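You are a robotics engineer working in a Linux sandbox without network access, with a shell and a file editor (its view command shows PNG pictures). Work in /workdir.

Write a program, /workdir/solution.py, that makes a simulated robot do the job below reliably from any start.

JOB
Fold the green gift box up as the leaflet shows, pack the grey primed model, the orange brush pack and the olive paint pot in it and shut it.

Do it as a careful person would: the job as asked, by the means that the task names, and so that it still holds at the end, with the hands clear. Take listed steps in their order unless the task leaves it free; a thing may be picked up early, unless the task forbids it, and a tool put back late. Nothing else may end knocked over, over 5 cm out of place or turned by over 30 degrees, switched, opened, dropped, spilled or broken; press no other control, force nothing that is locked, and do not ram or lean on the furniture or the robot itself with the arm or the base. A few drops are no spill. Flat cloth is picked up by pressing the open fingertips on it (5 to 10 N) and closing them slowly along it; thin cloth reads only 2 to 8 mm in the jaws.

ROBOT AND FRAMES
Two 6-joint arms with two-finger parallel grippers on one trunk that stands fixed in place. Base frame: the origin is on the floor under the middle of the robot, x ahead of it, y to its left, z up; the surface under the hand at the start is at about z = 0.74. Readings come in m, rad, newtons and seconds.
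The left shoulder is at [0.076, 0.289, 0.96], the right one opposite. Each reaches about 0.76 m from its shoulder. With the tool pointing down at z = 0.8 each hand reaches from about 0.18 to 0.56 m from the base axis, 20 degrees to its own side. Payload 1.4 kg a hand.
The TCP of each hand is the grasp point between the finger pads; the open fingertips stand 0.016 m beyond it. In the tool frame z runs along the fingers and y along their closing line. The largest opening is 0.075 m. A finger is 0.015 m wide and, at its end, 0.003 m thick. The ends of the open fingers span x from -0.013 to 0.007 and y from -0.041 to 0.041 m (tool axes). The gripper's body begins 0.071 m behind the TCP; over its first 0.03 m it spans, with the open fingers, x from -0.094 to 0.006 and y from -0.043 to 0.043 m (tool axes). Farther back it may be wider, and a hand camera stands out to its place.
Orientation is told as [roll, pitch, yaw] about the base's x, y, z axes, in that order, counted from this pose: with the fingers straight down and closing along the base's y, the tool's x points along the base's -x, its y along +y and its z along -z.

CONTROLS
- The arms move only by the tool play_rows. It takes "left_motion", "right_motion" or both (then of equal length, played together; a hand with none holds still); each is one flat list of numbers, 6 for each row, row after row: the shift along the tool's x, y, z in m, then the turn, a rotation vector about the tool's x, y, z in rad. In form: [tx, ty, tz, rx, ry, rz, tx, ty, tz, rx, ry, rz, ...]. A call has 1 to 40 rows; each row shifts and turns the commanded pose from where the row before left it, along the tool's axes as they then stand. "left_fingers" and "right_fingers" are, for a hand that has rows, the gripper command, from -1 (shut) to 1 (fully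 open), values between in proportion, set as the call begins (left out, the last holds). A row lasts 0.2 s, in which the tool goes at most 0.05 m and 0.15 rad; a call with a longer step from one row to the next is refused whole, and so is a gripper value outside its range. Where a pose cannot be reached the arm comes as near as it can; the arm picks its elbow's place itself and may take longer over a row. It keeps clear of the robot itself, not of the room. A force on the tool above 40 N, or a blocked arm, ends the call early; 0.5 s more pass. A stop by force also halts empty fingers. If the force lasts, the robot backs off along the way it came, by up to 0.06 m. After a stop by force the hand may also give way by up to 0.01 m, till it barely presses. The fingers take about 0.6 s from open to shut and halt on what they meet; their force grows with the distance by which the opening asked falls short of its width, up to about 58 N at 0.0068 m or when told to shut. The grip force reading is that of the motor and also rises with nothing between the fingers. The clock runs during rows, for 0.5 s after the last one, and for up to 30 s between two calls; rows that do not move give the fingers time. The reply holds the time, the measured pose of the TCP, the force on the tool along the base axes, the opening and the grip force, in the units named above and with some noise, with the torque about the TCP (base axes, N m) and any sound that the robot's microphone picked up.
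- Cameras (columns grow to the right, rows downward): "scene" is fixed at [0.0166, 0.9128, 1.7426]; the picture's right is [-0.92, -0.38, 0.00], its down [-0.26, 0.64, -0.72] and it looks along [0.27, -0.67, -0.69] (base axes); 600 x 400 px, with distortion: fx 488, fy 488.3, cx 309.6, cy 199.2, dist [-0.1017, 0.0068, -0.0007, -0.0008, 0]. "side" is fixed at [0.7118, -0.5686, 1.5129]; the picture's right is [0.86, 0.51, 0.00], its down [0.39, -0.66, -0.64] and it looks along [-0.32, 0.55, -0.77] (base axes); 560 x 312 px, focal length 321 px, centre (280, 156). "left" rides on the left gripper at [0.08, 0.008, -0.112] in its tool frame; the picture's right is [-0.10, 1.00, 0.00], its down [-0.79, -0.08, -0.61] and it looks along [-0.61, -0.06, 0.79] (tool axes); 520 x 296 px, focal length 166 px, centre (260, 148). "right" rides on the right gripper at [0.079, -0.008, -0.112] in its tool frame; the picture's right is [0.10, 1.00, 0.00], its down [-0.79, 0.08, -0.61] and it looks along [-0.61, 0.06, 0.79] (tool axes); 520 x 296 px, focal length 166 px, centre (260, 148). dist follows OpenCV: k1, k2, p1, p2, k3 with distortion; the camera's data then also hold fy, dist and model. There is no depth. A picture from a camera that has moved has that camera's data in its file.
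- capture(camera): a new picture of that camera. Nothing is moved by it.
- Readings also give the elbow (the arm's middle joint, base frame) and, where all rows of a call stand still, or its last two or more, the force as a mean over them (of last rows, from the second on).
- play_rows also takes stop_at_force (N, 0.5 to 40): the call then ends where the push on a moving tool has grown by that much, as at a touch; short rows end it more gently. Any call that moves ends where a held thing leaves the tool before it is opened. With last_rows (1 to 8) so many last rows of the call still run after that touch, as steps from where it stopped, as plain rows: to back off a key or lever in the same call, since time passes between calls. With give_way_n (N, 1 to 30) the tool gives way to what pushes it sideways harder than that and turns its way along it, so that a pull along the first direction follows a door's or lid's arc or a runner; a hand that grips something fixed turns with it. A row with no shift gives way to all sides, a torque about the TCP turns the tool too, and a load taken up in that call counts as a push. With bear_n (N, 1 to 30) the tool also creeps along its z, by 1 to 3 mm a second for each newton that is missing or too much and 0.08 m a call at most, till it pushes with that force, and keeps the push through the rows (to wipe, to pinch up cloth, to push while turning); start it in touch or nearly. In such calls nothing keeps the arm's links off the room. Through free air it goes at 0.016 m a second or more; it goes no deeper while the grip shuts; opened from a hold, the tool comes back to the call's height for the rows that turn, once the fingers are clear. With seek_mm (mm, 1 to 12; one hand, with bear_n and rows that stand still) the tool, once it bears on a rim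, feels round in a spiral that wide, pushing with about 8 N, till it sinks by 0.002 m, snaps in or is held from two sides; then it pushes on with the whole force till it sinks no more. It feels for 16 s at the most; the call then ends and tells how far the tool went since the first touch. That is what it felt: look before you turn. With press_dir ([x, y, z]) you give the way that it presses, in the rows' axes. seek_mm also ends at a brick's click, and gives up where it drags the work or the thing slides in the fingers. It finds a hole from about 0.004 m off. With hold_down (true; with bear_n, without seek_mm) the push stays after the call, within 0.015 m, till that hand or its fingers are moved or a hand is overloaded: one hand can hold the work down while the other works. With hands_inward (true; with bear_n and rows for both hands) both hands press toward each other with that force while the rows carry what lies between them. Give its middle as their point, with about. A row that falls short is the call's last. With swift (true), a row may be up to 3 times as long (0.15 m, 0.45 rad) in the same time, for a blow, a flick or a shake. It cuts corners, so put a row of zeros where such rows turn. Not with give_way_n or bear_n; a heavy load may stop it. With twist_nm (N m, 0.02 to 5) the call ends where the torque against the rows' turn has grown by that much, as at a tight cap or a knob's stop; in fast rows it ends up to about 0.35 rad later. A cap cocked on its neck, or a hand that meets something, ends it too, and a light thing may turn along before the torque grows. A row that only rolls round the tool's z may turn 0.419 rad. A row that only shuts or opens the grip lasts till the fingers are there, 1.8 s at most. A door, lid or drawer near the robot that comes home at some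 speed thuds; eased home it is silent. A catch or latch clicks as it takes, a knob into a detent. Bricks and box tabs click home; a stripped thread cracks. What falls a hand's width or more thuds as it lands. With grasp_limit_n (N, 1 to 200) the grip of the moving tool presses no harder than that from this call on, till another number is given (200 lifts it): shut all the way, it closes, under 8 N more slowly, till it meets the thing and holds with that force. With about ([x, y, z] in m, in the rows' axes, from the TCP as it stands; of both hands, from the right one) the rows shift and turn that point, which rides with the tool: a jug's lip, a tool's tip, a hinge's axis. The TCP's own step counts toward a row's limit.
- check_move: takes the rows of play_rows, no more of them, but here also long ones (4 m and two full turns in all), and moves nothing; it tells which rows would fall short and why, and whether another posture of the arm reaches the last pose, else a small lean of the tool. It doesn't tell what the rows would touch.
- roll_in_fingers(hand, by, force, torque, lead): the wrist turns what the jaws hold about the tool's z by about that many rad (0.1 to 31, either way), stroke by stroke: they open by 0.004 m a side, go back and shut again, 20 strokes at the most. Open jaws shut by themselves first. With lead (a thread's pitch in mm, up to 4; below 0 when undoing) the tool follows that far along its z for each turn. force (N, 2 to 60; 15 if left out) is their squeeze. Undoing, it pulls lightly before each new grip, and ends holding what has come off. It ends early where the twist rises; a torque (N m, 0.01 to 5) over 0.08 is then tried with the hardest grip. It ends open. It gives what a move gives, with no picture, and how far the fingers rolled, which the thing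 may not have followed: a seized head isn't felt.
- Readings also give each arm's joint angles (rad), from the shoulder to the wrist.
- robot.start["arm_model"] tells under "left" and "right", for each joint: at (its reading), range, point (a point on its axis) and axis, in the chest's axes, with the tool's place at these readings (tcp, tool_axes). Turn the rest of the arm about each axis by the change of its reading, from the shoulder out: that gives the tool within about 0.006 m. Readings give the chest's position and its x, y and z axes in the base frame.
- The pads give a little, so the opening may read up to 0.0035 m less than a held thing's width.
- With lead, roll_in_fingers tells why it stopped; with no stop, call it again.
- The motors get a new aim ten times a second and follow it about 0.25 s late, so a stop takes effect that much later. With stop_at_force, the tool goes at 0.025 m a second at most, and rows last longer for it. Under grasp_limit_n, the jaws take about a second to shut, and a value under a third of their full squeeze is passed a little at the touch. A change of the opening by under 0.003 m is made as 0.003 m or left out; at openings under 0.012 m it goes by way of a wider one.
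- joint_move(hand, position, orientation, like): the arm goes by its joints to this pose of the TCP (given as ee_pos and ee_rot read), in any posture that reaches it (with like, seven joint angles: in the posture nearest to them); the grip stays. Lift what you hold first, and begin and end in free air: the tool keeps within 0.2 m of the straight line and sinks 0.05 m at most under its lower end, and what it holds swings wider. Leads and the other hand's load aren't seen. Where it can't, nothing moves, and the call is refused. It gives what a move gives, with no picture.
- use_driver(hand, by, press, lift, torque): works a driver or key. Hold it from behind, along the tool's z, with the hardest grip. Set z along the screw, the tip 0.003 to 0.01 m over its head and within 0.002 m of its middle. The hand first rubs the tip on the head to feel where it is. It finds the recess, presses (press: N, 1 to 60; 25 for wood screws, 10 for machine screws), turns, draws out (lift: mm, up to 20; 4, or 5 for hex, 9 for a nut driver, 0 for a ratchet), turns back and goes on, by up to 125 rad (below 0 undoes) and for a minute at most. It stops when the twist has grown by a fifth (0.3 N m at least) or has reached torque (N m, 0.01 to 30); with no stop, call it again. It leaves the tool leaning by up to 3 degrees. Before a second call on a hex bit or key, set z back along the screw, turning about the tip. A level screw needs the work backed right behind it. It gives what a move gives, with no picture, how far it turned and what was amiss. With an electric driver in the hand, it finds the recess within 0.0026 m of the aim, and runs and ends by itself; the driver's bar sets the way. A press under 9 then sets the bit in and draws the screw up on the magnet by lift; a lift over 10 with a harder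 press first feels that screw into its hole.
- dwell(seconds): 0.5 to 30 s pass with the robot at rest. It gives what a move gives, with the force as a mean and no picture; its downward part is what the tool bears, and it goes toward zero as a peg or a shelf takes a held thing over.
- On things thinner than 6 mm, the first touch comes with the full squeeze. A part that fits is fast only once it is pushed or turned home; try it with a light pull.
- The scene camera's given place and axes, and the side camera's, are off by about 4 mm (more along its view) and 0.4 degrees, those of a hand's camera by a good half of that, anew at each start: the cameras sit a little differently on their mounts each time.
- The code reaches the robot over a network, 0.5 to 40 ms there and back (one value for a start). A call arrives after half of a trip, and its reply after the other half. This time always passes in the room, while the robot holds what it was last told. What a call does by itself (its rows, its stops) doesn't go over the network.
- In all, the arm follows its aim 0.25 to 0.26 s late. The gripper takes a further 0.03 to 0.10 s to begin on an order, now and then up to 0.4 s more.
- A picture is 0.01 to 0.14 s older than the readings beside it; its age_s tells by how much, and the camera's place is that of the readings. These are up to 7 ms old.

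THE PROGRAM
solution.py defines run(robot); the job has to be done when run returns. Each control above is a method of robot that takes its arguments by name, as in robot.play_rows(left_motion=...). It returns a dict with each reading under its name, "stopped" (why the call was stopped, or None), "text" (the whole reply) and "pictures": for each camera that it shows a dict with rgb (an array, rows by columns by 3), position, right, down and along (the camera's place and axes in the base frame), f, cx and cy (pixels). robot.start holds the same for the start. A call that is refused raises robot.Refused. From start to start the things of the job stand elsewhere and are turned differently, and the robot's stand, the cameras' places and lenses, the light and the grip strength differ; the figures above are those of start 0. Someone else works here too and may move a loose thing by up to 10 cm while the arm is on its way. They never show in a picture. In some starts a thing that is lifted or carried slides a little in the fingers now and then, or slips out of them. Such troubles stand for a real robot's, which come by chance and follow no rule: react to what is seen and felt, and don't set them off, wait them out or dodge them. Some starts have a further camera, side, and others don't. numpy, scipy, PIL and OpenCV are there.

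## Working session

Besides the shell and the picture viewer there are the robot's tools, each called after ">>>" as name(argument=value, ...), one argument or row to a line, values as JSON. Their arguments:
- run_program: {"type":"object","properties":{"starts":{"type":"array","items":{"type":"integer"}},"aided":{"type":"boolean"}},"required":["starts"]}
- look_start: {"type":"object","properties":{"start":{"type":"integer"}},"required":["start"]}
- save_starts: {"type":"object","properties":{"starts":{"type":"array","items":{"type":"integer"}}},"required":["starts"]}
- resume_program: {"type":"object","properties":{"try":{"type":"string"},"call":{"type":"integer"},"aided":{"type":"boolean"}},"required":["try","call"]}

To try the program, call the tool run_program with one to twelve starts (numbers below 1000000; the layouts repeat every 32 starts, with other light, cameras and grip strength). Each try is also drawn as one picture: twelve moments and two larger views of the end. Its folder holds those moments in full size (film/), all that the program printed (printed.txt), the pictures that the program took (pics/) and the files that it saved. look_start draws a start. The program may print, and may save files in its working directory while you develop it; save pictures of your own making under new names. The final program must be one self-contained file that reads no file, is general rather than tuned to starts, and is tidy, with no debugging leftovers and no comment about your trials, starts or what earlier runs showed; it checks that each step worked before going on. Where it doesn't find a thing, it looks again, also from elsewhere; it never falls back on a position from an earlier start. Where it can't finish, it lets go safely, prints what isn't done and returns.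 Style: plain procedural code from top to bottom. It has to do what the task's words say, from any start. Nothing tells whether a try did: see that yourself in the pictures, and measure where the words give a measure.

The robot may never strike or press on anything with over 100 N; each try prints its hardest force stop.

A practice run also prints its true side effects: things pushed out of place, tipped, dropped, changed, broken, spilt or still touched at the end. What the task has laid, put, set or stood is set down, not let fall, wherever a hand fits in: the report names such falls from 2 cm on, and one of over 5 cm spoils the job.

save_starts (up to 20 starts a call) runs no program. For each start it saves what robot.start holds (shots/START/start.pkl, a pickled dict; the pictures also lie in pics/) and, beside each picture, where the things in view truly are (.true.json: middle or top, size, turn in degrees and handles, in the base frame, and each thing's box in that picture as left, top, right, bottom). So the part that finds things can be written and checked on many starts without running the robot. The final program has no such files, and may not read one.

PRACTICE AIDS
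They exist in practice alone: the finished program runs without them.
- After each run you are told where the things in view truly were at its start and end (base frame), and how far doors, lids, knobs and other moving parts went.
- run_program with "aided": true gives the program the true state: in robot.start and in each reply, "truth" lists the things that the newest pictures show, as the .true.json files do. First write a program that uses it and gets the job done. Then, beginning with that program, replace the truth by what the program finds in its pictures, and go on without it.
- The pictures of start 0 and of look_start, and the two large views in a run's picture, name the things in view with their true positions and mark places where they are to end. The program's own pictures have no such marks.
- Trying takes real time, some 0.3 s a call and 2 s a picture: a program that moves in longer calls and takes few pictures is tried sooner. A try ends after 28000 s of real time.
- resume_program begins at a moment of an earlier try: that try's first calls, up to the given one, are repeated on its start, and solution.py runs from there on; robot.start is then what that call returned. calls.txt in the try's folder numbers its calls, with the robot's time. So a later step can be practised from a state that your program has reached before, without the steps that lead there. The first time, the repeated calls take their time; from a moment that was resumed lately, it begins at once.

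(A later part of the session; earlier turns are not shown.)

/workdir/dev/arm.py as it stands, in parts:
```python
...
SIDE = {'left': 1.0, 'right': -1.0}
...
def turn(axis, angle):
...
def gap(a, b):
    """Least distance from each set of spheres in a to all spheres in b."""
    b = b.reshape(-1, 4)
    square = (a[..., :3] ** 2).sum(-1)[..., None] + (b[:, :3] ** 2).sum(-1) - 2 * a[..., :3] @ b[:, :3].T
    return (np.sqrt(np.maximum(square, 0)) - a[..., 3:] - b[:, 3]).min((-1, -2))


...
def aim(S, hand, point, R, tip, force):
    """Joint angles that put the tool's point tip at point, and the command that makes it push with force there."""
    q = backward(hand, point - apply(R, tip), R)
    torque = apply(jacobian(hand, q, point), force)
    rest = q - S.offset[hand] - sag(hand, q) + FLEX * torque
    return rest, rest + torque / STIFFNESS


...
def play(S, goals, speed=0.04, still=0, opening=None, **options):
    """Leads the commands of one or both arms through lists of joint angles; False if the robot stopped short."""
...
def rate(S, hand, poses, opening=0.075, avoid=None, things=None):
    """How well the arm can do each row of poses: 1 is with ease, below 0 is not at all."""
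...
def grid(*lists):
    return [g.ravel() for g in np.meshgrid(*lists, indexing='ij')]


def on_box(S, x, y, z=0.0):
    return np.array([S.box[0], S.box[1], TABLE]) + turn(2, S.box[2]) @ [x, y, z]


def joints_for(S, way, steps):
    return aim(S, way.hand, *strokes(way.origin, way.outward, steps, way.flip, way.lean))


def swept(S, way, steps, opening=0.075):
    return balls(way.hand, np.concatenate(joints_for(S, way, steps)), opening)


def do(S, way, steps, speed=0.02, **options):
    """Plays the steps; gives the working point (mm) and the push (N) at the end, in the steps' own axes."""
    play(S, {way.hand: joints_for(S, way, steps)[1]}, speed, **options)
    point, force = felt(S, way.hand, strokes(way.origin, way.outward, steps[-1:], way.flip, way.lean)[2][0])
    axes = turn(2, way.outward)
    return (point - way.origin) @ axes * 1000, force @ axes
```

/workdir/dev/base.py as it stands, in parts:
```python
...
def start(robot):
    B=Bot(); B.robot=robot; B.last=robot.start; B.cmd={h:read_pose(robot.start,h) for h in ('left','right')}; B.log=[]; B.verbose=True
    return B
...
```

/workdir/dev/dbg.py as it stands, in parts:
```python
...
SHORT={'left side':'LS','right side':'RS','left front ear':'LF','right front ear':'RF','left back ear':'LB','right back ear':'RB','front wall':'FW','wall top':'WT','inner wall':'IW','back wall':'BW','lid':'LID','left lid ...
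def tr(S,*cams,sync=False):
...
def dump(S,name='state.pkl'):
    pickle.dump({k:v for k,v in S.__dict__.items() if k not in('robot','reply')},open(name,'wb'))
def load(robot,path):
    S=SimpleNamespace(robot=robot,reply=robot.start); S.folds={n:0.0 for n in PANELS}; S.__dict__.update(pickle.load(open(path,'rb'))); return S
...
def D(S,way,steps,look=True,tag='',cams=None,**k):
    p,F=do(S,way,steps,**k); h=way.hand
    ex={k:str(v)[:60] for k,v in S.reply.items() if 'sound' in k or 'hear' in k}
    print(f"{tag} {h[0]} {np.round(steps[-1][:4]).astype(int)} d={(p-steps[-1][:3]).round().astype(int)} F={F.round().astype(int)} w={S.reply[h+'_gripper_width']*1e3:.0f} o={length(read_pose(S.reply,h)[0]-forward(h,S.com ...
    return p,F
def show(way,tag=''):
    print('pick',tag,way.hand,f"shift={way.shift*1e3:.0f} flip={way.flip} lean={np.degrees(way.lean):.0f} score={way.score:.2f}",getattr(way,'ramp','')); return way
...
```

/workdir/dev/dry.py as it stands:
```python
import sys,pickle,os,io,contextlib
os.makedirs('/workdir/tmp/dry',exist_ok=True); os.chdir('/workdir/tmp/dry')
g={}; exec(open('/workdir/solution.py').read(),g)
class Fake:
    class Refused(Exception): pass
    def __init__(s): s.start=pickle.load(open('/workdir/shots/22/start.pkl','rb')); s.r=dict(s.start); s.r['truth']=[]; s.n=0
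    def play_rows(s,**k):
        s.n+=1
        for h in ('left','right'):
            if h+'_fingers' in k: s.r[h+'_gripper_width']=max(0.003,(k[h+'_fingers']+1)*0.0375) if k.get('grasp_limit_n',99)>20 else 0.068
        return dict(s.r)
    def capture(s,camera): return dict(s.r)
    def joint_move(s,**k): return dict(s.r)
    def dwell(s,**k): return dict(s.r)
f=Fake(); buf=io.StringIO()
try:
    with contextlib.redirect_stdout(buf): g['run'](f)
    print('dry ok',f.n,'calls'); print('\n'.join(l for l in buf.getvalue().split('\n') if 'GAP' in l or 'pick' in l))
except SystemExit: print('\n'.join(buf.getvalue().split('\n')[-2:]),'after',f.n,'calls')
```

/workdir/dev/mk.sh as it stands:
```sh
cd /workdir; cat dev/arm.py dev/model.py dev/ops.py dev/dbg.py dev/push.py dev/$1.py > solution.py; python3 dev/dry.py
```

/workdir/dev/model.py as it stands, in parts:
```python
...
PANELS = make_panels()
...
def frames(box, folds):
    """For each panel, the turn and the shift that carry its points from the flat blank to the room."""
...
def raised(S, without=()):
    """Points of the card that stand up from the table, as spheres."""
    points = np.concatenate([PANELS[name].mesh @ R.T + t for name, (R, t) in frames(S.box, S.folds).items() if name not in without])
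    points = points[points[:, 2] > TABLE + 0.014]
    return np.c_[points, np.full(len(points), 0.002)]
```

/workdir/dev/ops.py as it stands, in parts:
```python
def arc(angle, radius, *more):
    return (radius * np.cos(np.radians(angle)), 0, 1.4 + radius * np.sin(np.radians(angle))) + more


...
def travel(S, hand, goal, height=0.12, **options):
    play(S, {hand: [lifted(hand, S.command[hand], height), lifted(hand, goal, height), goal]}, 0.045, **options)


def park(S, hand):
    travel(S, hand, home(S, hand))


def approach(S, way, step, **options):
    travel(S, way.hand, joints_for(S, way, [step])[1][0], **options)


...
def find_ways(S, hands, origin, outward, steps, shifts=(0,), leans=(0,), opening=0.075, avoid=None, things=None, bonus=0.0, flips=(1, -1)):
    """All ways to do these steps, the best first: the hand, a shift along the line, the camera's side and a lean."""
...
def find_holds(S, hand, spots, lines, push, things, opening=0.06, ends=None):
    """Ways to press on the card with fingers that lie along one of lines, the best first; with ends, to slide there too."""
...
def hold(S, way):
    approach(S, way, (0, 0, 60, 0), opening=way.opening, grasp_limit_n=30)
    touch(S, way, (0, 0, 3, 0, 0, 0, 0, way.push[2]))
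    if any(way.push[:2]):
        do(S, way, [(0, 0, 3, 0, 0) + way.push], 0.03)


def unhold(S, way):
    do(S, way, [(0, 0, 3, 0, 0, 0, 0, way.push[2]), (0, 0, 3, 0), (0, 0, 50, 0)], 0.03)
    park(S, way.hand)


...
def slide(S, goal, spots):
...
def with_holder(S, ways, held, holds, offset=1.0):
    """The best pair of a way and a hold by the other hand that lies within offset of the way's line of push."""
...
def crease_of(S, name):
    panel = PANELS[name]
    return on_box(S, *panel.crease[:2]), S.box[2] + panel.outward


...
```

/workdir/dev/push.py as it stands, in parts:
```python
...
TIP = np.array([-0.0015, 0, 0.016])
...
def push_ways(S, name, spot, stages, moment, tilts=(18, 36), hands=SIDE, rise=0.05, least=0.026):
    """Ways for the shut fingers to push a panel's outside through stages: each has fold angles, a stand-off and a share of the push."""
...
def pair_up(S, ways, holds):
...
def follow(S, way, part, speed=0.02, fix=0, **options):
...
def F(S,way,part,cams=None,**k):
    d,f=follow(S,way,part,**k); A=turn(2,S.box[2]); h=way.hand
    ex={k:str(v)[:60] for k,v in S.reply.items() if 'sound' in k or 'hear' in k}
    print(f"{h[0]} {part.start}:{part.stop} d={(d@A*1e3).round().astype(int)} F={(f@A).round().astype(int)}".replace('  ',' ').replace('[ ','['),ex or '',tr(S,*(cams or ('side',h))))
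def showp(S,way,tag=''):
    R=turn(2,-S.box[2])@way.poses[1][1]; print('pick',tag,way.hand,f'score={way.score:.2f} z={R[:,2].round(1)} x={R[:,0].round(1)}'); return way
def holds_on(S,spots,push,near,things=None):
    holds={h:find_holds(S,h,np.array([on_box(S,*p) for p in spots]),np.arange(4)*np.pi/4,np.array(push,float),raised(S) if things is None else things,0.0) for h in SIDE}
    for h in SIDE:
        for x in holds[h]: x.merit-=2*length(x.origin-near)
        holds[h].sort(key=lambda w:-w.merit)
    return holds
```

>>> resume_program(
  try="057_start22",
  call=236,
  aided=true,
)

```text
start 22: the program ran to its end; ended at 377 s after 40 calls; force stops 0; side effects: gift inner is still touched; picture: runs/058_start22/film.png
truly, at the start (base frame, m): green gift box middle [0.38, 0.076, 0.741], turned 2.0 degrees; grey primed model middle [0.477, -0.145, 0.757], turned -62.0 degrees; green gift box inside top [0.38, 0.078, 0.743], turned 2.0 degrees; orange brush pack middle [0.321, -0.212, 0.75], turned 0.0 degrees; olive paint pot middle [0.309, -0.15, 0.756], turned -64.0 degrees; green gift box left side middle [0.264, 0.073, 0.741], turned to 0.0 degrees (shut 90.0, open 0.0); green gift box left back ear middle [0.261, 0.173, 0.741], turned to 0.0 degrees (shut 90.0, open 0.0); green gift box back wall middle [0.377, 0.177, 0.741], turned to -0.0 degrees (shut 90.0, open 0.0); green gift box inner wall middle [0.384, -0.081, 0.741], turned to -0.0 degrees (shut 90.0, open 0.0); green gift box wall top middle [0.383, -0.053, 0.741], turned to -0.0 degrees (shut 90.0, open 0.0); green gift box left front ear middle [0.267, -0.03, 0.741], turned to -0.0 degrees (shut 90.0, open 0.0); green gift box front wall middle [0.383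, -0.025, 0.741], turned to -0.0 degrees (shut 90.0, open 0.0); green gift box left lid wing middle [0.268, 0.273, 0.741], turned to 0.0 degrees (shut 90.0, open 0.0); green gift box lid middle [0.374, 0.273, 0.741], turned to 0.0 degrees (shut 90.0, open 0.0); green gift box right side middle [0.496, 0.079, 0.741], turned to 0.0 degrees (shut 90.0, open 0.0); green gift box right back ear middle [0.493, 0.18, 0.741], turned to 0.0 degrees (shut 90.0, open 0.0)
truly, at the end (base frame, m): green gift box middle [0.388, 0.099, 0.742], turned 11.0 degrees; grey primed model middle [0.478, -0.145, 0.757], turned -63.0 degrees; green gift box inside top [0.388, 0.101, 0.743], turned 11.0 degrees; orange brush pack middle [0.321, -0.212, 0.75], turned 0.0 degrees; green gift box inner wall middle [0.406, 0.012, 0.817], turned to 19.3 degrees (shut 90.0, open 0.0); green gift box wall top middle [0.407, 0.006, 0.791], turned to 16.3 degrees (shut 90.0, open 0.0); green gift box front wall middle [0.405, 0.015, 0.764], turned to 68.3 degrees (shut 90.0, open 0.0); green gift box left front ear middle [0.329, 0.01, 0.776], turned to 83.1 degrees (shut 90.0, open 0.0); green gift box right front ear middle [0.476, 0.038, 0.776], turned to 82.9 degrees (shut 90.0, open 0.0); green gift box left side middle [0.288, 0.08, 0.764], turned to 65.4 degrees (shut 90.0, open 0.0); green gift box right side middle [0.488, 0.119, 0.764], turned to 66.6 degrees (shut 90.0, open 0.0); green gift box left back ear middle [0.295, 0.166, 0.774], turned to 69.0 degrees (shut 90.0, open 0.0); green gift box right back ear middle [0.449, 0.197, 0.774], turned to 67.3 degrees (shut 90.0, open 0.0); green gift box lid flap middle [0.333, 0.383, 0.742], turned to 0.0 degrees (shut 90.0, open 0.0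); green gift box back wall middle [0.369, 0.199, 0.741], turned to -0.0 degrees (shut 90.0, open 0.0); green gift box left lid wing middle [0.246, 0.276, 0.742], turned to 1.3 degrees (shut 90.0, open 0.0)
truly, parts that move: green gift box left side turns from 90 (shut) to 0 (open) degrees: 0 at the start, 0 to 83.7 on the way, 65.4 at the end; green gift box left back ear turns from 90 (shut) to 0 (open) degrees: 0 at the start, 0 to 69.2 on the way, 69 at the end; green gift box back wall turns from 90 (shut) to 0 (open) degrees: -0 at the start, -1.8 to -0 on the way, -0 at the end; green gift box inner wall turns from 90 (shut) to 0 (open) degrees: -0 at the start, -2.6 to 36.7 on the way, 19.3 at the end; green gift box wall top turns from 90 (shut) to 0 (open) degrees: -0 at the start, -0.7 to 32.4 on the way, 16.3 at the end; green gift box left front ear turns from 90 (shut) to 0 (open) degrees: -0 at the start, -0 to 142.7 on the way, 83.1 at the end; green gift box front wall turns from 90 (shut) to 0 (open) degrees: -0 at the start, -5 to 104.1 on the way, 68.3 at the end; green gift box left lid wing turns from 90 (shut) to 0 (open) degrees: 0 at the start, 0 to 1.3 on the way, 1.3 at the end

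pick  right shift=0 flip=-1 lean=24 score=1.00 
pick  left shift=0 flip=1 lean=-36 score=1.00 
pick 0.7552387642932124 [-0.12  0.    0.  ]
 r [40 0 72 0] d=[-5 3 10] F=[-2 1 -3] w=55 o=10   LS=64 LF=76 RF=74 FW=63 WT=8 IW=13
 r [-3 0 83 0] d=[-12 1 6] F=[-2 0 -1] w=55 o=15   LS=63 LF=97 RF=98 FW=93
 r [-19 0 79 0] d=[-12 1 5] F=[-2 -1 -2] w=55 o=14   LF=110 RF=110 FW=99 WT=12 IW=19
 r [-32 0 68 0] d=[-9 1 8] F=[-2 0 -6] w=55 o=22   LF=119 RF=119 FW=101 WT=18 IW=27
 r [-37 0 51 0] d=[-6 3 16] F=[0 2 -10] w=55 o=40   RS=64 LF=128 RF=128 FW=103 WT=23 IW=31
 r [-34 0 37 0] d=[-8 5 24] F=[1 2 -13] w=55 o=56   LS=66 RS=66 LF=135 RF=135 WT=28 IW=35
 r [-28 0 28 0] d=[-15 5 32] F=[2 4 -15] w=55 o=69   LF=138 RF=138
 r [-3 0 18 0] d=[-31 11 40] F=[1 5 -15] w=0 o=57   LS=68 RS=68 RF=140 WT=31 IW=37
time: 368.9
left_ee_pos: [0.3802, 0.122, 0.7545]
left_ee_rot: [-0.087, -0.588, -1.342]
left_contact_force: [-1.7, 2.9, 20.4]
left_mean force: [-1.86, 4.03, 20.34]
left_wrist_torque: [-0.02, -0.23, -0.03]
left_gripper_width: 0.0
left_grasp_force: 5.3
left_joint angles: [0.36, 0.571, 0.0, 2.119, 0.178, 1.037, -0.935]
left_elbow: [0.212, 0.2431, 1.182]
right_ee_pos: [0.4065, 0.0349, 0.8201]
right_ee_rot: [0.14, -0.525, 0.169]
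right_contact_force: [-4.5, 0.2, 13.1]
right_mean force: [-4.58, -0.86, 14.31]
right_wrist_torque: [0.02, 0.11, -0.01]
right_gripper_width: 0.0
right_grasp_force: 44.1
right
 r [-3 0 18 0] d=[-15 11 37] F=[-1 5 -16] w=40 o=48   LF=143 RF=143
 r [-3 0 90 0] d=[7 -1 -5] F=[-1 -1 1] w=40 o=8   LS=65 RS=67 LF=94 RF=93 FW=87 WT=18 IW=21
 LF=83 RF=83 FW=68 WT=16 IW=19 box=[-6 30  0  0]
```

```bash
cd /workdir; cat > dev/e29.py <<'EOF'
def run(robot):
    S=load(robot,'/workdir/runs/052_start22/g.pkl'); print(tr(S,'side',sync=True))
    spots=[(x,y) for x in (-0.04,0.0,0.04) for y in (-0.15,-0.1,0.1,0.16)]
    for side,sx,top in (('right',1,174),('left',-1,166)):
        name=side+' side'; a=S.folds[name]
        stages=[({name:t},off,sh) for t,off,sh in ((a,0.012,0),(85,0,0.4),(105,0,0.8),(125,0,1),(150,0,1),(top,0,1),(150,0,0.4),(120,0,0.2),(95,0.008,0))]
        ways=push_ways(S,name,(0.129*sx,0),stages,0.25)
        w,H,sc=pair_up(S,ways,holds_on(S,spots,(0,0,-16),on_box(S,0.09*sx,0))); showp(S,w,name); show(H); print('pick',sc,spots[H.spot]); hand=w.hand
        hold(S,H); travel(S,hand,aim(S,hand,*w.poses)[1][0],opening=0)
        F(S,w,slice(1,5),speed=0.015); F(S,w,slice(5,7),speed=0.012,fix=1,still=5); F(S,w,slice(7,None),speed=0.03)
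        park(S,hand); unhold(S,H); print(tr(S,'side',sync=True))
    dump(S,'f.pkl')
EOF
sh dev/mk.sh e29
```

```text
dry ok 20 calls
pick right side left score=0.44 z=[ 0.  0. -1.] x=[-0.9 -0.5  0. ]
pick  right shift=0 flip=-1 lean=18 score=1.00 
pick 0.44110651803055073 (-0.04, 0.1)
pick left side right score=1.00 z=[ 0.  0. -1.] x=[-0.5  0.9  0. ]
pick  left shift=0 flip=-1 lean=0 score=1.00 
pick 1.0 (0.04, 0.16)
```

>>> resume_program(
  try="052_start22",
  call=96,
  aided=true,
)

```text
start 22: the program ran to its end; ended at 204 s after 35 calls; force stops 0; side effects: none; picture: runs/059_start22/film.png
truly, at the start (base frame, m): green gift box middle [0.38, 0.076, 0.741], turned 2.0 degrees; grey primed model middle [0.477, -0.145, 0.757], turned -62.0 degrees; green gift box inside top [0.38, 0.078, 0.743], turned 2.0 degrees; orange brush pack middle [0.321, -0.212, 0.75], turned 0.0 degrees; olive paint pot middle [0.309, -0.15, 0.756], turned -64.0 degrees; green gift box left side middle [0.264, 0.073, 0.741], turned to 0.0 degrees (shut 90.0, open 0.0); green gift box left back ear middle [0.261, 0.173, 0.741], turned to 0.0 degrees (shut 90.0, open 0.0); green gift box back wall middle [0.377, 0.177, 0.741], turned to -0.0 degrees (shut 90.0, open 0.0); green gift box inner wall middle [0.384, -0.081, 0.741], turned to -0.0 degrees (shut 90.0, open 0.0); green gift box wall top middle [0.383, -0.053, 0.741], turned to -0.0 degrees (shut 90.0, open 0.0); green gift box left front ear middle [0.267, -0.03, 0.741], turned to -0.0 degrees (shut 90.0, open 0.0); green gift box front wall middle [0.383, -0.025, 0.741], turned to -0.0 degrees (shut 90.0, open 0.0); green gift box left lid wing middle [0.268, 0.273, 0.741], turned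 to 0.0 degrees (shut 90.0, open 0.0); green gift box lid middle [0.374, 0.273, 0.741], turned to 0.0 degrees (shut 90.0, open 0.0); green gift box right side middle [0.496, 0.079, 0.741], turned to 0.0 degrees (shut 90.0, open 0.0); green gift box right back ear middle [0.493, 0.18, 0.741], turned to 0.0 degrees (shut 90.0, open 0.0)
truly, at the end (base frame, m): green gift box middle [0.407, 0.086, 0.742], turned 32.0 degrees; grey primed model middle [0.477, -0.145, 0.757], turned -62.0 degrees; green gift box inside top [0.406, 0.088, 0.743], turned 32.0 degrees; orange brush pack middle [0.321, -0.212, 0.75], turned 0.0 degrees; olive paint pot middle [0.309, -0.15, 0.756], turned -64.0 degrees; green gift box lid flap middle [0.256, 0.332, 0.742], turned to 0.1 degrees (shut 90.0, open 0.0); green gift box lid middle [0.304, 0.254, 0.741], turned to 0.0 degrees (shut 90.0, open 0.0); green gift box right lid wing middle [0.392, 0.313, 0.742], turned to 0.1 degrees (shut 90.0, open 0.0); blue box lid middle [0.436, -0.545, 0.757], turned -90.0 degrees; green gift box left lid wing middle [0.212, 0.202, 0.742], turned to 1.4 degrees (shut 90.0, open 0.0); green gift box right back ear middle [0.436, 0.223, 0.766], turned to -1.5 degrees (shut 90.0, open 0.0); green gift box back wall middle [0.354, 0.173, 0.742], turned to -0.0 degrees (shut 90.0, open 0.0); green gift box left back ear middle [0.272, 0.121, 0.765], turned to -2.8 degrees (shut 90.0, open 0.0); green gift box right side middle [0.488, 0.137, 0.766], turned to 80.7 degrees (shut 90.0, open 0.0); green gift box left front ear middle [0.378, -0.052, 0.765], turned to -2.6 degrees (shut 90.0, open 0.0); green gift box left side middle [0.326, 0.036, 0.766], turned to 80.4 degrees (shut 90.0, open 0.0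)
truly, parts that move: green gift box left side turns from 90 (shut) to 0 (open) degrees: 0 at the start, 0 to 144.2 on the way, 80.4 at the end; green gift box left back ear turns from 90 (shut) to 0 (open) degrees: 0 at the start, -15.1 to 0.7 on the way, -2.8 at the end; green gift box back wall turns from 90 (shut) to 0 (open) degrees: -0 at the start, -0 to -0 on the way, -0 at the end; green gift box inner wall turns from 90 (shut) to 0 (open) degrees: -0 at the start, -0 to -0 on the way, 0 at the end; green gift box wall top turns from 90 (shut) to 0 (open) degrees: -0 at the start, -0.1 to -0 on the way, -0.1 at the end; green gift box left front ear turns from 90 (shut) to 0 (open) degrees: -0 at the start, -14.9 to -0 on the way, -2.6 at the end; green gift box front wall turns from 90 (shut) to 0 (open) degrees: -0 at the start, -0 to 0.7 on the way, 0.1 at the end; green gift box left lid wing turns from 90 (shut) to 0 (open) degrees: 0 at the start, 0 to 1.4 on the way, 1.4 at the end

pick right side left score=0.44 z=[ 0.  0. -1.] x=[-0.9 -0.5  0. ]
pick  right shift=0 flip=-1 lean=18 score=1.00 
pick 0.44110651803055073 (-0.04, 0.1)
l 1:5 d=[-7 2 -4] F=[-3 0 -3]   RS=136 RB=-2
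l 5:7 d=[18 -3 17] F=[-3 -3 -16]   RS=143 RF=-14 RB=-14
l 7:None d=[-2 0 -7] F=[0 0 2]   RS=81 RF=-1 RB=-2

pick left side right score=0.99 z=[ 0.  0. -1.] x=[-0.5  0.9  0. ]
pick  left shift=0 flip=-1 lean=0 score=1.00 
pick 0.993780877529619 (0.04, 0.16)
r 1:5 d=[12 1 -2] F=[2 0 -1]   LS=135
r 5:7 d=[-3 2 16] F=[3  2 -15]   LS=144 LF=-15 LB=-15
r 7:None d=[-2 0 -2] F=[0 0 1]   LS=80 LF=-3 LB=-3
```

```bash
cd /workdir; cat > dev/steps.py <<'EOF'
def link(a, b, r, *more):
    a, b = np.radians([a, b])
    return (49 * np.cos(a) + r * np.cos(b), 0, 1.4 + 49 * np.sin(a) + r * np.sin(b), np.degrees(b) - 90, 0) + more
def over(angle, r, push, finger=-29):
    c, s = np.cos(np.radians(angle)), np.sin(np.radians(angle))
    return (-4 - r * s + 1.4 * c, 0, 50 + r * c + 1.4 * s, 0, finger, -push * c, 0, -push * s)
def mark(S,name):
    tr(S,'side',sync=True); dump(S,name+'.pkl'); print('##',name,S.reply['time'],S.box[:2],np.degrees(S.box[2]).round(1),' '.join(f'{v}={S.seen[k]:.0f}' for k,v in SHORT.items() if k in S.seen))
def move_to(S,goal):
    slide(S,goal+(goal-S.box)*0.25,[(x,y) for x in (-0.03,0.0,0.03) for y in (-0.15,-0.04,0.04,0.17)]); S.box=goal
    for h in SIDE: park(S,h)
def ears(S):
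    spots=[(x,y) for x in (-0.04,0.0,0.04) for y in (-0.04,0.0,0.04,0.16)]
    for end,sy in (('front',-1),('back',1)):
        for side,sx in (('right',1),('left',-1)):
            name=f'{side} {end} ear'; sn=side+' side'; a=S.folds[sn]
            stages=[({name:t,sn:min(a+da,93)},off,sh) for t,da,off,sh in ((0,0,0.012,0),(10,16,0,1),(45,20,0,1),(80,12,0,1),(105,2,0,1),(125,-2,0,1),(100,0,0,0.4),(70,0,0.008,0))]
            ways=push_ways(S,name,(0.112*sx,0.117*sy),stages,0.05)
            w,H,sc=pair_up(S,ways,holds_on(S,spots,(0,0,-14),on_box(S,0.09*sx,0.07*sy))); print('pick',name,w.hand,round(sc,2)); hand=w.hand
            hold(S,H); travel(S,hand,aim(S,hand,*w.poses)[1][0],opening=0)
            follow(S,w,slice(1,5),speed=0.015); F(S,w,slice(5,7),speed=0.012,fix=1,still=5); F(S,w,slice(7,None),speed=0.03)
            park(S,hand); unhold(S,H); tr(S,'side',sync=True)
def front_up(S):
    name='left side'; a=S.folds[name]
    sl=[(30,0,80,-8),arc(a+3,26,-8),(5,0,26+45,-8),(3,0,27,-5,0,0,0,-8)]
    L=find_ways(S,['left'],*crease_of(S,name),sl,(-15,-30),range(-36,37,12),0.045,None,raised(S,[name]))
    h=32; x0=-50
    sr=[(125,0,70,-46,28),(115,0,h-18,-46,28),(80,0,h-18,-46,28),(78,0,h-18,-46,0),link(25,55,25,0,0,3),link(50,70,25,-4,0,3),link(75,80,25,-5,0,1),link(90,88,25,-5,0,0)]
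    Rr=find_ways(S,['right'],*crease_of(S,'front wall'),sr,(x0,),range(-36,37,12),0.05)
    best=max(((min(l.merit,r.merit,(gap(swept(S,l,sl[2:],0).reshape(1,-1,4),swept(S,r,sr[3:],0))[0]-0.01)/0.02),i,j) for i,l in enumerate(L[:20]) for j,r in enumerate(Rr[:8])))
    l,r=L[best[1]],Rr[best[2]]; print('pick',best[0])
    approach(S,l,sl[0],opening=0.045,grasp_limit_n=200); do(S,l,sl[1:2]); D(S,l,sl[1:2],opening=0,still=3); D(S,l,sl[2:3],cams=('side','left'))
    approach(S,r,sr[0],opening=0.05,grasp_limit_n=200); do(S,r,sr[1:2]); do(S,r,sr[2:3],speed=0.01); D(S,r,sr[3:4],opening=0,still=3,cams=('side','right'))
    ll=[(4,0,26+15,-5,0,0,0,-5),(3,0,27,-5,0,0,4,-8),(3,0,27,-5,0,0,5,-8),(3,0,27,-5,0,0,5,-8)]
    for k in range(2):
        play(S,{'left':joints_for(S,l,ll[2*k:2*k+2])[1],'right':joints_for(S,r,sr[4+2*k:6+2*k])[1]},0.015)
        D(S,r,sr[5+2*k:6+2*k],still=3*k+1,cams=('side','right'))
    do(S,r,[link(80,85,25),link(55,80,25)]); do(S,r,[link(55,80,25)],opening=0.04,still=2); do(S,r,[link(55,80,90)])
    do(S,l,[arc(82,26,-8)],opening=0.04,still=2); do(S,l,sl[:1]); park(S,'left')
def roll(S,r=39,f=3):
    o,u=crease_of(S,'front wall'); A=turn(2,u)
    st=[(85,0,120,0,-29),(85,0,70,0,-29),(40,0,76,0,-29,-1,0,0),over(0,r,f-1),over(30,r,f),over(60,r,f),over(90,r,f),over(115,r-2,f),over(135,r-4,f),(-3,0,18,0,0,0,0,-2)]
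    ways=find_ways(S,SIDE,o,u,st,(-12,0,12),range(-24,25,12),0.055)
    spots=np.array([o+A@[-d,y,0] for d in (0.09,0.105,0.12) for y in (-0.02,0,0.02)])
    holds={h:find_holds(S,h,spots,u+np.radians([0,45,90,135]),A@[2,0,-18],raised(S),0.0) for h in SIDE}
    w,H,sc=with_holder(S,ways,lambda way:way.steps[2:],holds,0.021); print('pick',sc,(H.origin-o)@A)
    hold(S,H); approach(S,w,st[0],opening=0.055,grasp_limit_n=200); do(S,w,st[1:3])
    for k in range(3,9): D(S,w,st[k:k+1],speed=0.012,still=1,cams=('side',w.hand))
    D(S,w,st[9:],speed=0.006,opening=0,grasp_limit_n=25,still=5,cams=('side',w.hand))
    D(S,w,st[9:],opening=0.04,still=3,cams=('side',w.hand)); D(S,w,[(-3,0,90,0)],cams=('side',w.hand))
    unhold(S,H)
EOF
sed -i 's#dev/push.py dev/\$1.py#dev/push.py dev/steps.py dev/$1.py#' dev/mk.sh
cat > dev/e30.py <<'EOF'
def run(robot):
    S=load(robot,'/workdir/runs/059_start22/f.pkl'); tr(S,'side',sync=True)
    move_to(S,np.array([0.39,0.07,np.radians(8)])); mark(S,'a')
    ears(S); mark(S,'b'); front_up(S); mark(S,'c'); roll(S); mark(S,'d')
EOF
sh dev/mk.sh e30;  tail -1 runs/059_start22/calls.txt
```

```text
dry ok 81 calls
pick  left shift=0 flip=1 lean=0 score=1.00 
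pick  right shift=0 flip=-1 lean=18 score=1.00 
pick right front ear right 1.0
pick left front ear right 1.0
pick right back ear left 1.0
pick left back ear left 1.0
pick 0.6886725877128166
pick 0.7035213383098258 [-0.12 -0.02  0.  ]
131 203.7 s capture
```

>>> resume_program(
  try="059_start22",
  call=131,
  aided=true,
)

```text
start 22: the program ran to its end; ended at 398 s after 133 calls; force stops 0; side effects: none; picture: runs/060_start22/film.png
truly, at the start (base frame, m): green gift box middle [0.38, 0.076, 0.741], turned 2.0 degrees; grey primed model middle [0.477, -0.145, 0.757], turned -62.0 degrees; green gift box inside top [0.38, 0.078, 0.743], turned 2.0 degrees; orange brush pack middle [0.321, -0.212, 0.75], turned 0.0 degrees; olive paint pot middle [0.309, -0.15, 0.756], turned -64.0 degrees; green gift box left side middle [0.264, 0.073, 0.741], turned to 0.0 degrees (shut 90.0, open 0.0); green gift box left back ear middle [0.261, 0.173, 0.741], turned to 0.0 degrees (shut 90.0, open 0.0); green gift box back wall middle [0.377, 0.177, 0.741], turned to -0.0 degrees (shut 90.0, open 0.0); green gift box inner wall middle [0.384, -0.081, 0.741], turned to -0.0 degrees (shut 90.0, open 0.0); green gift box wall top middle [0.383, -0.053, 0.741], turned to -0.0 degrees (shut 90.0, open 0.0); green gift box left front ear middle [0.267, -0.03, 0.741], turned to -0.0 degrees (shut 90.0, open 0.0); green gift box front wall middle [0.383, -0.025, 0.741], turned to -0.0 degrees (shut 90.0, open 0.0); green gift box left lid wing middle [0.268, 0.273, 0.741], turned to 0.0 degrees (shut 90.0, open 0.0); green gift box lid middle [0.374, 0.273, 0.741], turned to 0.0 degrees (shut 90.0, open 0.0); green gift box right side middle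 [0.496, 0.079, 0.741], turned to 0.0 degrees (shut 90.0, open 0.0); green gift box right back ear middle [0.493, 0.18, 0.741], turned to 0.0 degrees (shut 90.0, open 0.0)
truly, at the end (base frame, m): green gift box middle [0.422, 0.058, 0.741], turned 17.0 degrees; grey primed model middle [0.477, -0.145, 0.757], turned -62.0 degrees; green gift box inside top [0.422, 0.059, 0.743], turned 17.0 degrees; orange brush pack middle [0.321, -0.212, 0.75], turned 0.0 degrees; olive paint pot middle [0.309, -0.15, 0.756], turned -64.0 degrees; green gift box front wall middle [0.451, -0.039, 0.742], turned to 0.0 degrees (shut 90.0, open 0.0); green gift box left front ear middle [0.363, -0.067, 0.766], turned to 6.5 degrees (shut 90.0, open 0.0); green gift box right front ear middle [0.516, -0.002, 0.773], turned to 67.6 degrees (shut 90.0, open 0.0); green gift box wall top middle [0.459, -0.066, 0.742], turned to 2.7 degrees (shut 90.0, open 0.0); green gift box inner wall middle [0.466, -0.087, 0.757], turned to 37.2 degrees (shut 90.0, open 0.0); green gift box left side middle [0.331, 0.03, 0.766], turned to 80.7 degrees (shut 90.0, open 0.0); green gift box right side middle [0.517, 0.086, 0.765], turned to 72.6 degrees (shut 90.0, open 0.0); green gift box left back ear middle [0.33, 0.118, 0.77], turned to 67.0 degrees (shut 90.0, open 0.0); green gift box right back ear middle [0.469, 0.159, 0.773], turned to 69.1 degrees (shut 90.0, open 0.0); green gift box back wall middle [0.393, 0.155, 0.743], turned to 2.9 degrees (shut 90.0, open 0.0); green gift box lid flap middle [0.339, 0.334, 0.751], turned to 0.1 degrees (shut 90.0, open 0.0)
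truly, parts that move: green gift box left side turns from 90 (shut) to 0 (open) degrees: 0 at the start, 0 to 144.2 on the way, 80.7 at the end; green gift box left back ear turns from 90 (shut) to 0 (open) degrees: 0 at the start, -15.1 to 125.4 on the way, 67 at the end; green gift box back wall turns from 90 (shut) to 0 (open) degrees: -0 at the start, -2 to 18 on the way, 2.9 at the end; green gift box inner wall turns from 90 (shut) to 0 (open) degrees: -0 at the start, -0 to 71.9 on the way, 37.2 at the end; green gift box wall top turns from 90 (shut) to 0 (open) degrees: -0 at the start, -0.1 to 14 on the way, 2.7 at the end; green gift box left front ear turns from 90 (shut) to 0 (open) degrees: -0 at the start, -14.9 to 19.7 on the way, 6.5 at the end; green gift box front wall turns from 90 (shut) to 0 (open) degrees: -0 at the start, -4.4 to 2.5 on the way, 0 at the end; green gift box left lid wing turns from 90 (shut) to 0 (open) degrees: 0 at the start, 0 to 1.4 on the way, 1.3 at the end
pick  left shift=0 flip=1 lean=0 score=1.00 
pick  right shift=0 flip=-1 lean=18 score=1.00 
## a 229.5 [0.403 0.069] 10.2 LS=80 RS=81 LF=-3 RF=-1 LB=-3 RB=-2 BW=-1 LW=3
pick right front ear right 1.0
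r 5:7 d=[1 1 3] F=[0 1 -1]   RS=75 RF=127
r 7:None d=[-2 -1 -5] F=[-1 -1 1]   RF=68
pick left front ear right 1.0
r 5:7 d=[-31 -14 -3] F=[4 4 -2]   LS=112 LF=12 FW=-4 BW=1 box=[0 2 0 1]
r 7:None d=[-2 -1 -1] F=[0 0 0]   LS=81 LF=6 FW=-0 box=[10 -4  5 -1]
pick right back ear left 1.0
l 5:7 d=[3 -2 0] F=[0 0 0]   RS=72 RB=128
l 7:None d=[2 0 -7] F=[0 1 2]   RB=70
pick left back ear left 1.0
l 5:7 d=[-1 -1 -2] F=[0 1 2]   LS=75 LB=125
l 7:None d=[0 -1 -4] F=[0 1 3]   LB=67
## b 336.1 [0.413 0.064] 15.2 LS=75 RS=72 LF=6 RF=68 LB=67 RB=70 FW=-0 BW=1 LW=3
pick 0.6647963157207136
 l [5 0 27 -8] d=[-3 2 0] F=[1 -1 2] w=2 o=3   LS=81 box=[ 1 -2  0  0]
 l [5 0 71 -8] d=[1 -1 -7] F=[2 -4 7] w=2 o=7   LS=72 BW=-1 box=[-4  1  0 21]
 r [78 0 14 -46] d=[-15 -1 21] F=[2 0 -4] w=2 o=23   LS=78 FW=-2 WT=14 IW=29 box=[-10   8   1  25]
 r [40 0 62 -20] d=[21 14 -16] F=[-6 -3 7] w=2 o=53   LS=85 WT=8 IW=58 BW=8 box=[ 6  1  3 11]
 r [1 0 75 -2] d=[47 20 4] F=[-11 -3 -2] w=2 o=75   WT=5 IW=72 BW=18 box=[ 8  4  4 23]
## c 366.3 [0.423 0.047] 14.2 LS=81 RS=72 LF=6 RF=68 LB=67 RB=70 FW=0 WT=3 IW=37 BW=3 LW=3
pick 0.6646840923990971 [-0.12  0.    0.  ]
 r [-3 0 89 0] d=[-11 1 5] F=[0 0 -1] w=55 o=3  
 r [-22 0 84 0] d=[-14 -6 -2] F=[0 -1 0] w=55 o=2  
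 r [-37 0 71 0] d=[-6 -10 -8] F=[0 0 0] w=55 o=2  
 r [-43 0 51 0] d=[6 -13 -12] F=[0 0 0] w=55 o=2  
 r [-38 0 36 0] d=[12 -13 -13] F=[0 0 0] w=55 o=3  
 r [-30 0 26 0] d=[19 -12 -12] F=[0 0 0] w=55 o=2  
 r [-3 0 18 0] d=[4 -8 -8] F=[0 -1 0] w=6 o=1  
 r [-3 0 18 0] d=[4 -9 -9] F=[0 -1 1] w=40 o=2  
 r [-3 0 90 0] d=[1 -3 -5] F=[0 -1 2] w=40 o=5  
## d 397.8 [0.424 0.046] 14.2 LS=81 RS=72 LF=6 RF=68 LB=67 RB=70 FW=0 WT=3 IW=37 BW=3 LW=3
```

```bash
cd /workdir; cat >> dev/push.py <<'EOF'


def grip_ways(S, name, spots, headings, stages, hands=SIDE, opening=0.03, things=None):
    """Ways to hold a panel by its faces through stages: each has fold angles, a draw-back along the fingers and a push."""
    k, heading, flip = grid(np.arange(len(spots)), np.radians(headings), (1, -1))
    local = turn(2, heading) @ turn(0, flip * np.pi / 2) @ turn(1, np.pi / 2) @ turn(2, 0 * flip)
    spots = np.c_[spots, np.zeros(len(spots))][k]
    points, turns, forces = [], [], []
    for folds, back, push in stages:
        M, t = frames(S.box, {**S.folds, **folds})[name]
        turns.append(M @ local)
        points.append(spots @ M.T + t - back * turns[-1][..., 2])
        forces.append(np.broadcast_to(turn(2, S.box[2]) @ push, spots.shape))
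    points = np.stack(points, 1)
    poses = points, np.stack(turns, 1), np.broadcast_to(TIP, points.shape), np.stack(forces, 1)
    ways = []
    for hand in hands:
        score = rate(S, hand, poses, opening, None, things)
        ways += [SimpleNamespace(hand=hand, poses=[a[i] for a in poses], opening=opening, score=score[i], flip=flip[i], heading=heading[i],
                                 merit=score[i] - 0.5 * abs(heading[i] - np.radians(headings[0])) - 0.05 * k[i]) for i in np.flatnonzero(score > -0.2)]
    return sorted(ways, key=lambda way: -way.merit)
EOF
python3 - <<'EOF'
import re
s=open('/workdir/dev/steps.py').read()
a=s.index('def ears(S):'); b=s.index('def front_up')
s=s[:a]+'''def ears(S,which=None):
    spots=[(x,y) for x in (-0.04,0.0,0.04) for y in (-0.15,-0.04,0.0,0.04,0.16)]
    for end,sy in (('front',-1),('back',1)):
        for side,sx in (('right',1),('left',-1)):
            name=f'{side} {end} ear'; sn=side+' side'
            if which and name not in which: continue
            stages=[({name:t,sn:82},b,(0,0,0)) for t,b in ((0,0.05),(0,0),(30,0),(60,0),(90,0),(112,0),(130,0),(100,0),(74,0),(74,0.05))]
            ways=grip_ways(S,name,[(0.116*sx,0.105*sy)],90+90*sx+np.array([0,-12,12,-24,24]),stages)
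            w,H,sc=pair_up(S,ways,holds_on(S,spots,(0,0,-12),on_box(S,0.09*sx,0.07*sy))); print('pick',name,w.hand,w.flip,np.degrees(w.heading),spots[H.spot],round(sc,2)); hand=w.hand
            hold(S,H); travel(S,hand,aim(S,hand,*w.poses)[1][0],opening=0.04,grasp_limit_n=200)
            follow(S,w,slice(1,2)); F(S,w,slice(1,2),opening=0,still=3); print(S.reply[hand+'_gripper_width'])
            F(S,w,slice(2,7),speed=0.015,still=5); follow(S,w,slice(7,9)); follow(S,w,slice(8,9),opening=0.024,still=2); F(S,w,slice(9,None),speed=0.03)
            park(S,hand); unhold(S,H); tr(S,'side',sync=True)
'''+s[b:]
open('/workdir/dev/steps.py','w').write(s)
EOF
cat > dev/e30.py <<'EOF'
def run(robot):
    S=load(robot,'/workdir/runs/060_start22/a.pkl'); tr(S,'side',sync=True)
    ears(S); mark(S,'b')
    if min(S.folds[n] for n in PANELS if 'ear' in n)>50 or not robot.start.get('truth'): front_up(S); mark(S,'c'); roll(S); mark(S,'d')
EOF
sh dev/mk.sh e30;  grep -n " 229.5 s" runs/060_start22/calls.txt
```

```text
139:139 229.5 s play_rows
140:140 229.5 s captureTraceback (most recent call last):
  File "/workdir/dev/dry.py", line 17, in <module>
    with contextlib.redirect_stdout(buf): g['run'](f)
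                                          ~~~~~~~~^^^
  File "<string>", line 687, in run
  File "<string>", line 651, in ears
TypeError: cannot unpack non-iterable NoneType object
```

```bash
cd /workdir; python3 - <<'EOF'
import numpy as np
g={}; exec(open('solution.py').read(),g); turn=g['turn']
for f in (1,-1): print((turn(0,f*np.pi/2)@turn(1,np.pi/2)).round(1), (turn(1,np.pi/2)@turn(2,f*np.pi/2)).round(1))
EOF
```

```text
[[ 0.  0.  1.]
 [ 1.  0. -0.]
 [-0.  1.  0.]] [[ 0. -0.  1.]
 [ 1.  0.  0.]
 [-0.  1.  0.]]
[[ 0.  0.  1.]
 [-1.  0.  0.]
 [-0. -1.  0.]] [[ 0.  0.  1.]
 [-1.  0.  0.]
 [-0. -1.  0.]]
```

```bash
cd /workdir; cat > dev/t.py <<'EOF'
def run(robot):
    S=load(robot,'/workdir/runs/060_start22/a.pkl')
    for end,sy in (('front',-1),('back',1)):
        for side,sx in (('right',1),('left',-1)):
            name=f'{side} {end} ear'; sn=side+' side'
            stages=[({name:t,sn:82},b,(0,0,0)) for t,b in ((0,0.05),(0,0),(30,0),(60,0),(90,0),(112,0),(130,0),(100,0),(74,0),(74,0.05))]
            ways=grip_ways(S,name,[(0.116*sx,0.105*sy)],90+90*sx+np.array([0,-12,12,-24,24]),stages)
            print('pick',name,[(w.hand,int(w.flip),round(np.degrees(w.heading)),round(w.score,2)) for w in ways])
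EOF
sh dev/mk.sh t
```

```text
dry ok 0 calls
pick right front ear []
pick left front ear [('left', 1, 0, np.float64(1.0)), ('left', 1, -12, np.float64(1.0)), ('right', 1, 12, np.float64(0.77)), ('left', 1, -24, np.float64(0.35)), ('right', 1, 0, np.float64(0.0))]
pick right back ear [('left', -1, 180, np.float64(0.9)), ('left', -1, 192, np.float64(1.0)), ('left', -1, 204, np.float64(1.0))]
pick left back ear [('left', -1, -24, np.float64(0.68)), ('right', -1, 12, np.float64(-0.03))]
```

```bash
cd /workdir; cat > dev/t.py <<'EOF'
def run(robot):
    S=load(robot,'/workdir/runs/060_start22/a.pkl')
    for yaw,y0 in ((-10,0.03),(0,0.03),(10,0.07),(20,0.07),(30,0.08),(40,0.08)):
      S.box=np.array([0.40,y0,np.radians(yaw)]); s=''
      for a0 in (0,35):
       s+=' |'
       for end,sy in (('front',-1),('back',1)):
        for side,sx in (('right',1),('left',-1)):
            name=f'{side} {end} ear'; sn=side+' side'
            stages=[({name:t,sn:82},b,(0,0,0)) for t,b in ((a0,0.05),(a0,0),(60,0),(90,0),(112,0),(125,0),(100,0),(74,0),(74,0.05))]
            ways=grip_ways(S,name,[(0.116*sx,0.105*sy)],90+90*sx+np.array([0,-12,12,-24,24]),stages)
            s+=' '+''.join(f"{h[0]}{max([w.score for w in ways if w.hand==h]+[-0.2]):4.1f} " for h in SIDE)
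      print('pick',yaw,s)
EOF
sh dev/mk.sh t
```

```text
dry ok 0 calls
pick -10  | l-0.2 r 1.0  l 1.0 r-0.2  l-0.0 r-0.2  l 1.0 r 1.0  | l-0.2 r 1.0  l 1.0 r 1.0  l 1.0 r-0.2  l 1.0 r 1.0 
pick 0  | l-0.2 r 1.0  l 1.0 r 0.2  l 1.0 r-0.2  l 1.0 r 0.4  | l-0.2 r 1.0  l 1.0 r 1.0  l 1.0 r-0.2  l 1.0 r 0.4 
pick 10  | l-0.2 r-0.2  l 1.0 r 0.7  l 1.0 r-0.2  l 0.8 r-0.2  | l-0.2 r-0.2  l 1.0 r 1.0  l 1.0 r-0.2  l 1.0 r-0.2 
pick 20  | l-0.2 r-0.2  l 1.0 r 1.0  l 1.0 r-0.2  l-0.2 r 0.3  | l-0.2 r-0.2  l 1.0 r 1.0  l 1.0 r-0.2  l 1.0 r 0.9 
pick 30  | l-0.2 r-0.2  l 0.7 r 1.0  l 1.0 r-0.2  l-0.2 r-0.2  | l-0.2 r-0.2  l 1.0 r 1.0  l 1.0 r-0.2  l 1.0 r 1.0 
pick 40  | l-0.2 r-0.2  l-0.2 r 1.0  l 1.0 r-0.2  l 0.3 r-0.2  | l-0.2 r-0.2  l-0.2 r 1.0  l 1.0 r-0.2  l 0.3 r 1.0 
```

```bash
cd /workdir; ls tmp | head -80; cat tmp/ortho3.py; cat dev/vis.py; ls shots/3 shots/3/pics
```

```text
a.png
a.txt
b.png
b.txt
cal.pkl
cal.py
cal2.py
cal3.py
dry
fitcol.py
fitcol2.py
geo.py
k.py
kp.py
o1
o2
ortho.py
ortho2.png
ortho3.py
ortho_raw.png
probe.pkl
probe2.pkl
reach.py
s0_left.png
s0_right.png
s0_scene.png
s0_side.png
scenes0.png
scenes1.png
study.py
study2.py
study3.py
study4.py
t.py
why.py
import sys; sys.path.insert(0,'dev')
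exec(open('dev/base.py').read()); exec(open('dev/vis.py').read())
import json
def load_truth(s):
    T={}
    for c in ('scene','side','left','right'):
        try: d=json.load(open(f'shots/{s}/pics/000_{c}.true.json'))
        except: continue
        L=[v for v in d.values() if isinstance(v,list)][0] if isinstance(d,dict) else d
        for t in L: T[t['name']]=t
    return T
if __name__=='__main__':
  tiles=[]; res=0.0035
  xs=np.arange(1.0,0.0,-res); ys=np.arange(0.85,-0.55,-res); X,Y=np.meshgrid(xs,ys,indexing='ij'); P=np.stack([X,Y,0*X+0.74],-1)
  for s in range(int(sys.argv[1]),int(sys.argv[2])):
    st=pickle.load(open(f'shots/{s}/start.pkl','rb')); ims=[]
    for cam in ('side','scene'):
        c=st['pictures'][cam]; p,R=cam_pose(c); ims.append(sample(c['rgb'],project(c,(P-p)@R)))
    im=np.where((ims[0].astype(int).sum(-1)>ims[1].astype(int).sum(-1)*0.7)[...,None],ims[0],ims[1]).copy()
    px=lambda x,y:(int((0.85-y)/res),int((1.0-x)/res))
    for y in (0.3,-0.3): cv2.circle(im,px(0.06,y),int(0.43/res),(255,0,0),1); cv2.circle(im,px(0.06,y),3,(255,255,0),-1)
    b=load_truth(s)['green gift box']; cv2.putText(im,f"{s}: {b['centre'][0]:.2f} {b['centre'][1]:.2f} {b['yaw']:.0f}",(5,15),0,0.5,(255,255,0),2)
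    tiles.append(im)
  rows=[np.hstack(tiles[i:i+4]) for i in range(0,len(tiles),4)]
  cv2.imwrite('tmp/a.png',np.vstack(rows)[...,::-1])
TOP=0.0028
HALF=np.array([(0,-178),(33,-178),(34,-181),(66,-181),(67,-178),(85,-178),(88,-132),(88,-126),(91,-126),(91,-74),(94,-74),(94,-132),(127,-132),(138,-112),(138,-74),(139.5,-74),(139.5,74),(138,74),(138,111),(127,131),(94,131),(94,76),(90,76),(90,126),(87,126),(87,133),(97,137),(108,148),(118,163),(126,177),(126,247),(87,261),(87,269),(82,269),(70,309),(0,309)])*1e-3
def outline_samples(step=0.005):
    P=[];N=[];I=[]
    for i,(a,b) in enumerate(zip(HALF[:-1],HALF[1:])):
        L=np.linalg.norm(b-a)
        if L<0.008 or (0.089<a[0]<0.095 and abs(a[0]-b[0])<1e-4): continue
        d=(b-a)/L
        for s in np.linspace(0.003,L-0.003,max(1,int(L/step))):
            for m in (1,-1): P.append((a+d*s)*[m,1]); N.append([m*d[1],-d[0]]); I.append(i)
    return np.array(P),np.array(N),np.array(I)
def cam_pose(c): 
    R=np.array([c['right'],c['down'],c['along']],float).T; U,_,V=np.linalg.svd(R)
    return np.array(c['position'],float),U@V
def project(c,Pc):
    z=np.maximum(Pc[...,2],1e-3); x=Pc[...,0]/z; y=Pc[...,1]/z
    if 'dist' in c:
        k1,k2,p1,p2,k3=c['dist']; r=np.minimum(x*x+y*y,1.5); g=1+k1*r+k2*r*r+k3*r**3
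        x,y=x*g+2*p1*x*y+p2*(r+2*x*x), y*g+p1*(r+2*y*y)+2*p2*x*y
    return np.stack([c['f']*x+c['cx']-0.5,c.get('fy',c['f'])*y+c['cy']-0.5],-1)
def sample(im,uv): return cv2.remap(im,uv[...,0].astype(np.float32),uv[...,1].astype(np.float32),cv2.INTER_LINEAR,borderMode=cv2.BORDER_CONSTANT,borderValue=0)
def layers(c):
    im=c['rgb'].astype(np.float32); sm=cv2.GaussianBlur(im,(0,0),0.8)
    green=(sm[...,1]-np.maximum(sm[...,0],sm[...,2]))/(sm[...,1]+15)
    return green,np.ascontiguousarray(0.5*(im[...,0]+im[...,2]))
def find_edges(c,lay,A,Bq,reach):
    green,lum=lay; a=project(c,A); t=project(c,Bq[0])-a; t/=np.linalg.norm(t,axis=1,keepdims=True)+1e-9
    n=np.c_[t[:,1],-t[:,0]]; n*=np.sign(np.sum(n*(project(c,Bq[1])-a),1))[:,None]
    s=np.arange(-reach-4,reach+4.1,0.5); uv=a[:,None]+n[:,None]*s[None,:,None]
    G=sample(green,uv); Lm=sample(lum,uv); k=np.arange(8,len(s)-8)
    grad=(Lm[:,k+2]-Lm[:,k-2])/(Lm[:,k+5]+20)
    ok=(np.maximum(G[:,k-5],G[:,k-8])>0.13)&(G[:,k+6]<0.09)&(Lm[:,k+5]>1.35*Lm[:,k-5])
    sc=grad*ok*(1-0.3*np.abs(s[k])/reach); j=sc.argmax(1); r=np.arange(len(a)); good=(sc[r,j]>0.15)&(A[:,2]>0.03)
    j=k[j]; lo=np.min([Lm[r,j-d] for d in (2,3,4,5)],0); hi=Lm[r,j+5]
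    w=np.clip((np.stack([Lm[r,j+d] for d in range(-3,4)],1)-lo[:,None])/(hi-lo+1e-6)[:,None],0,1)
    off=s[j]+0.5*(3.5-w.sum(1))
    return a+n*off[:,None],n,good
def fit_flat(c,p,R,reaches=(30,20,12,7,4,3,2,2)):
    """p,R: camera in the box frame"""
    P,N,I=outline_samples(); lay=layers(c)
    for reach in reaches:
        z=np.where(np.sum((p[:2]-P)*N,1)>0,0.0,TOP); X=np.c_[P,z]
        f=lambda X,p=p,R=R:(X-p)@R
        q,n,good=find_edges(c,lay,f(X),(f(X+np.c_[-N[:,1],N[:,0],0*z]*1e-3),f(X+np.c_[N,0*z]*1e-3)),reach)
        if good.sum()<12: return None
        for it in range(4):
            res=lambda d:np.sum((project(c,(X[good]-p-d[:3])@(Rot.from_rotvec(d[3:]).as_matrix()@R))-q[good])*n[good],1)
            r=res(np.zeros(6)); J=np.stack([(res(np.eye(6)[i]*1e-5)-r)/1e-5 for i in range(6)],1)
            w=1/(1+(r/max(0.4,reach/4))**2)**2; H=J.T@(J*w[:,None])+np.diag([1e3]*3+[30]*3)*reach
            d=-np.linalg.solve(H,J.T@(w*r)); p=p+d[:3]; R=Rot.from_rotvec(d[3:]).as_matrix()@R
    return dict(p=p,R=R,n=int((np.abs(r)<1).sum()),rms=float(np.sqrt(np.sum(w*r*r)/w.sum())),H=H,r=r,I=I[good],q=q[good],X=X[good],nn=n[good])
shots/3:
pics
start.pkl

shots/3/pics:
000_left.json
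000_left.png
000_left.true.json
000_right.json
000_right.png
000_right.true.json
000_scene.json
000_scene.png
000_scene.true.json
000_side.json
000_side.png
000_side.true.json
```

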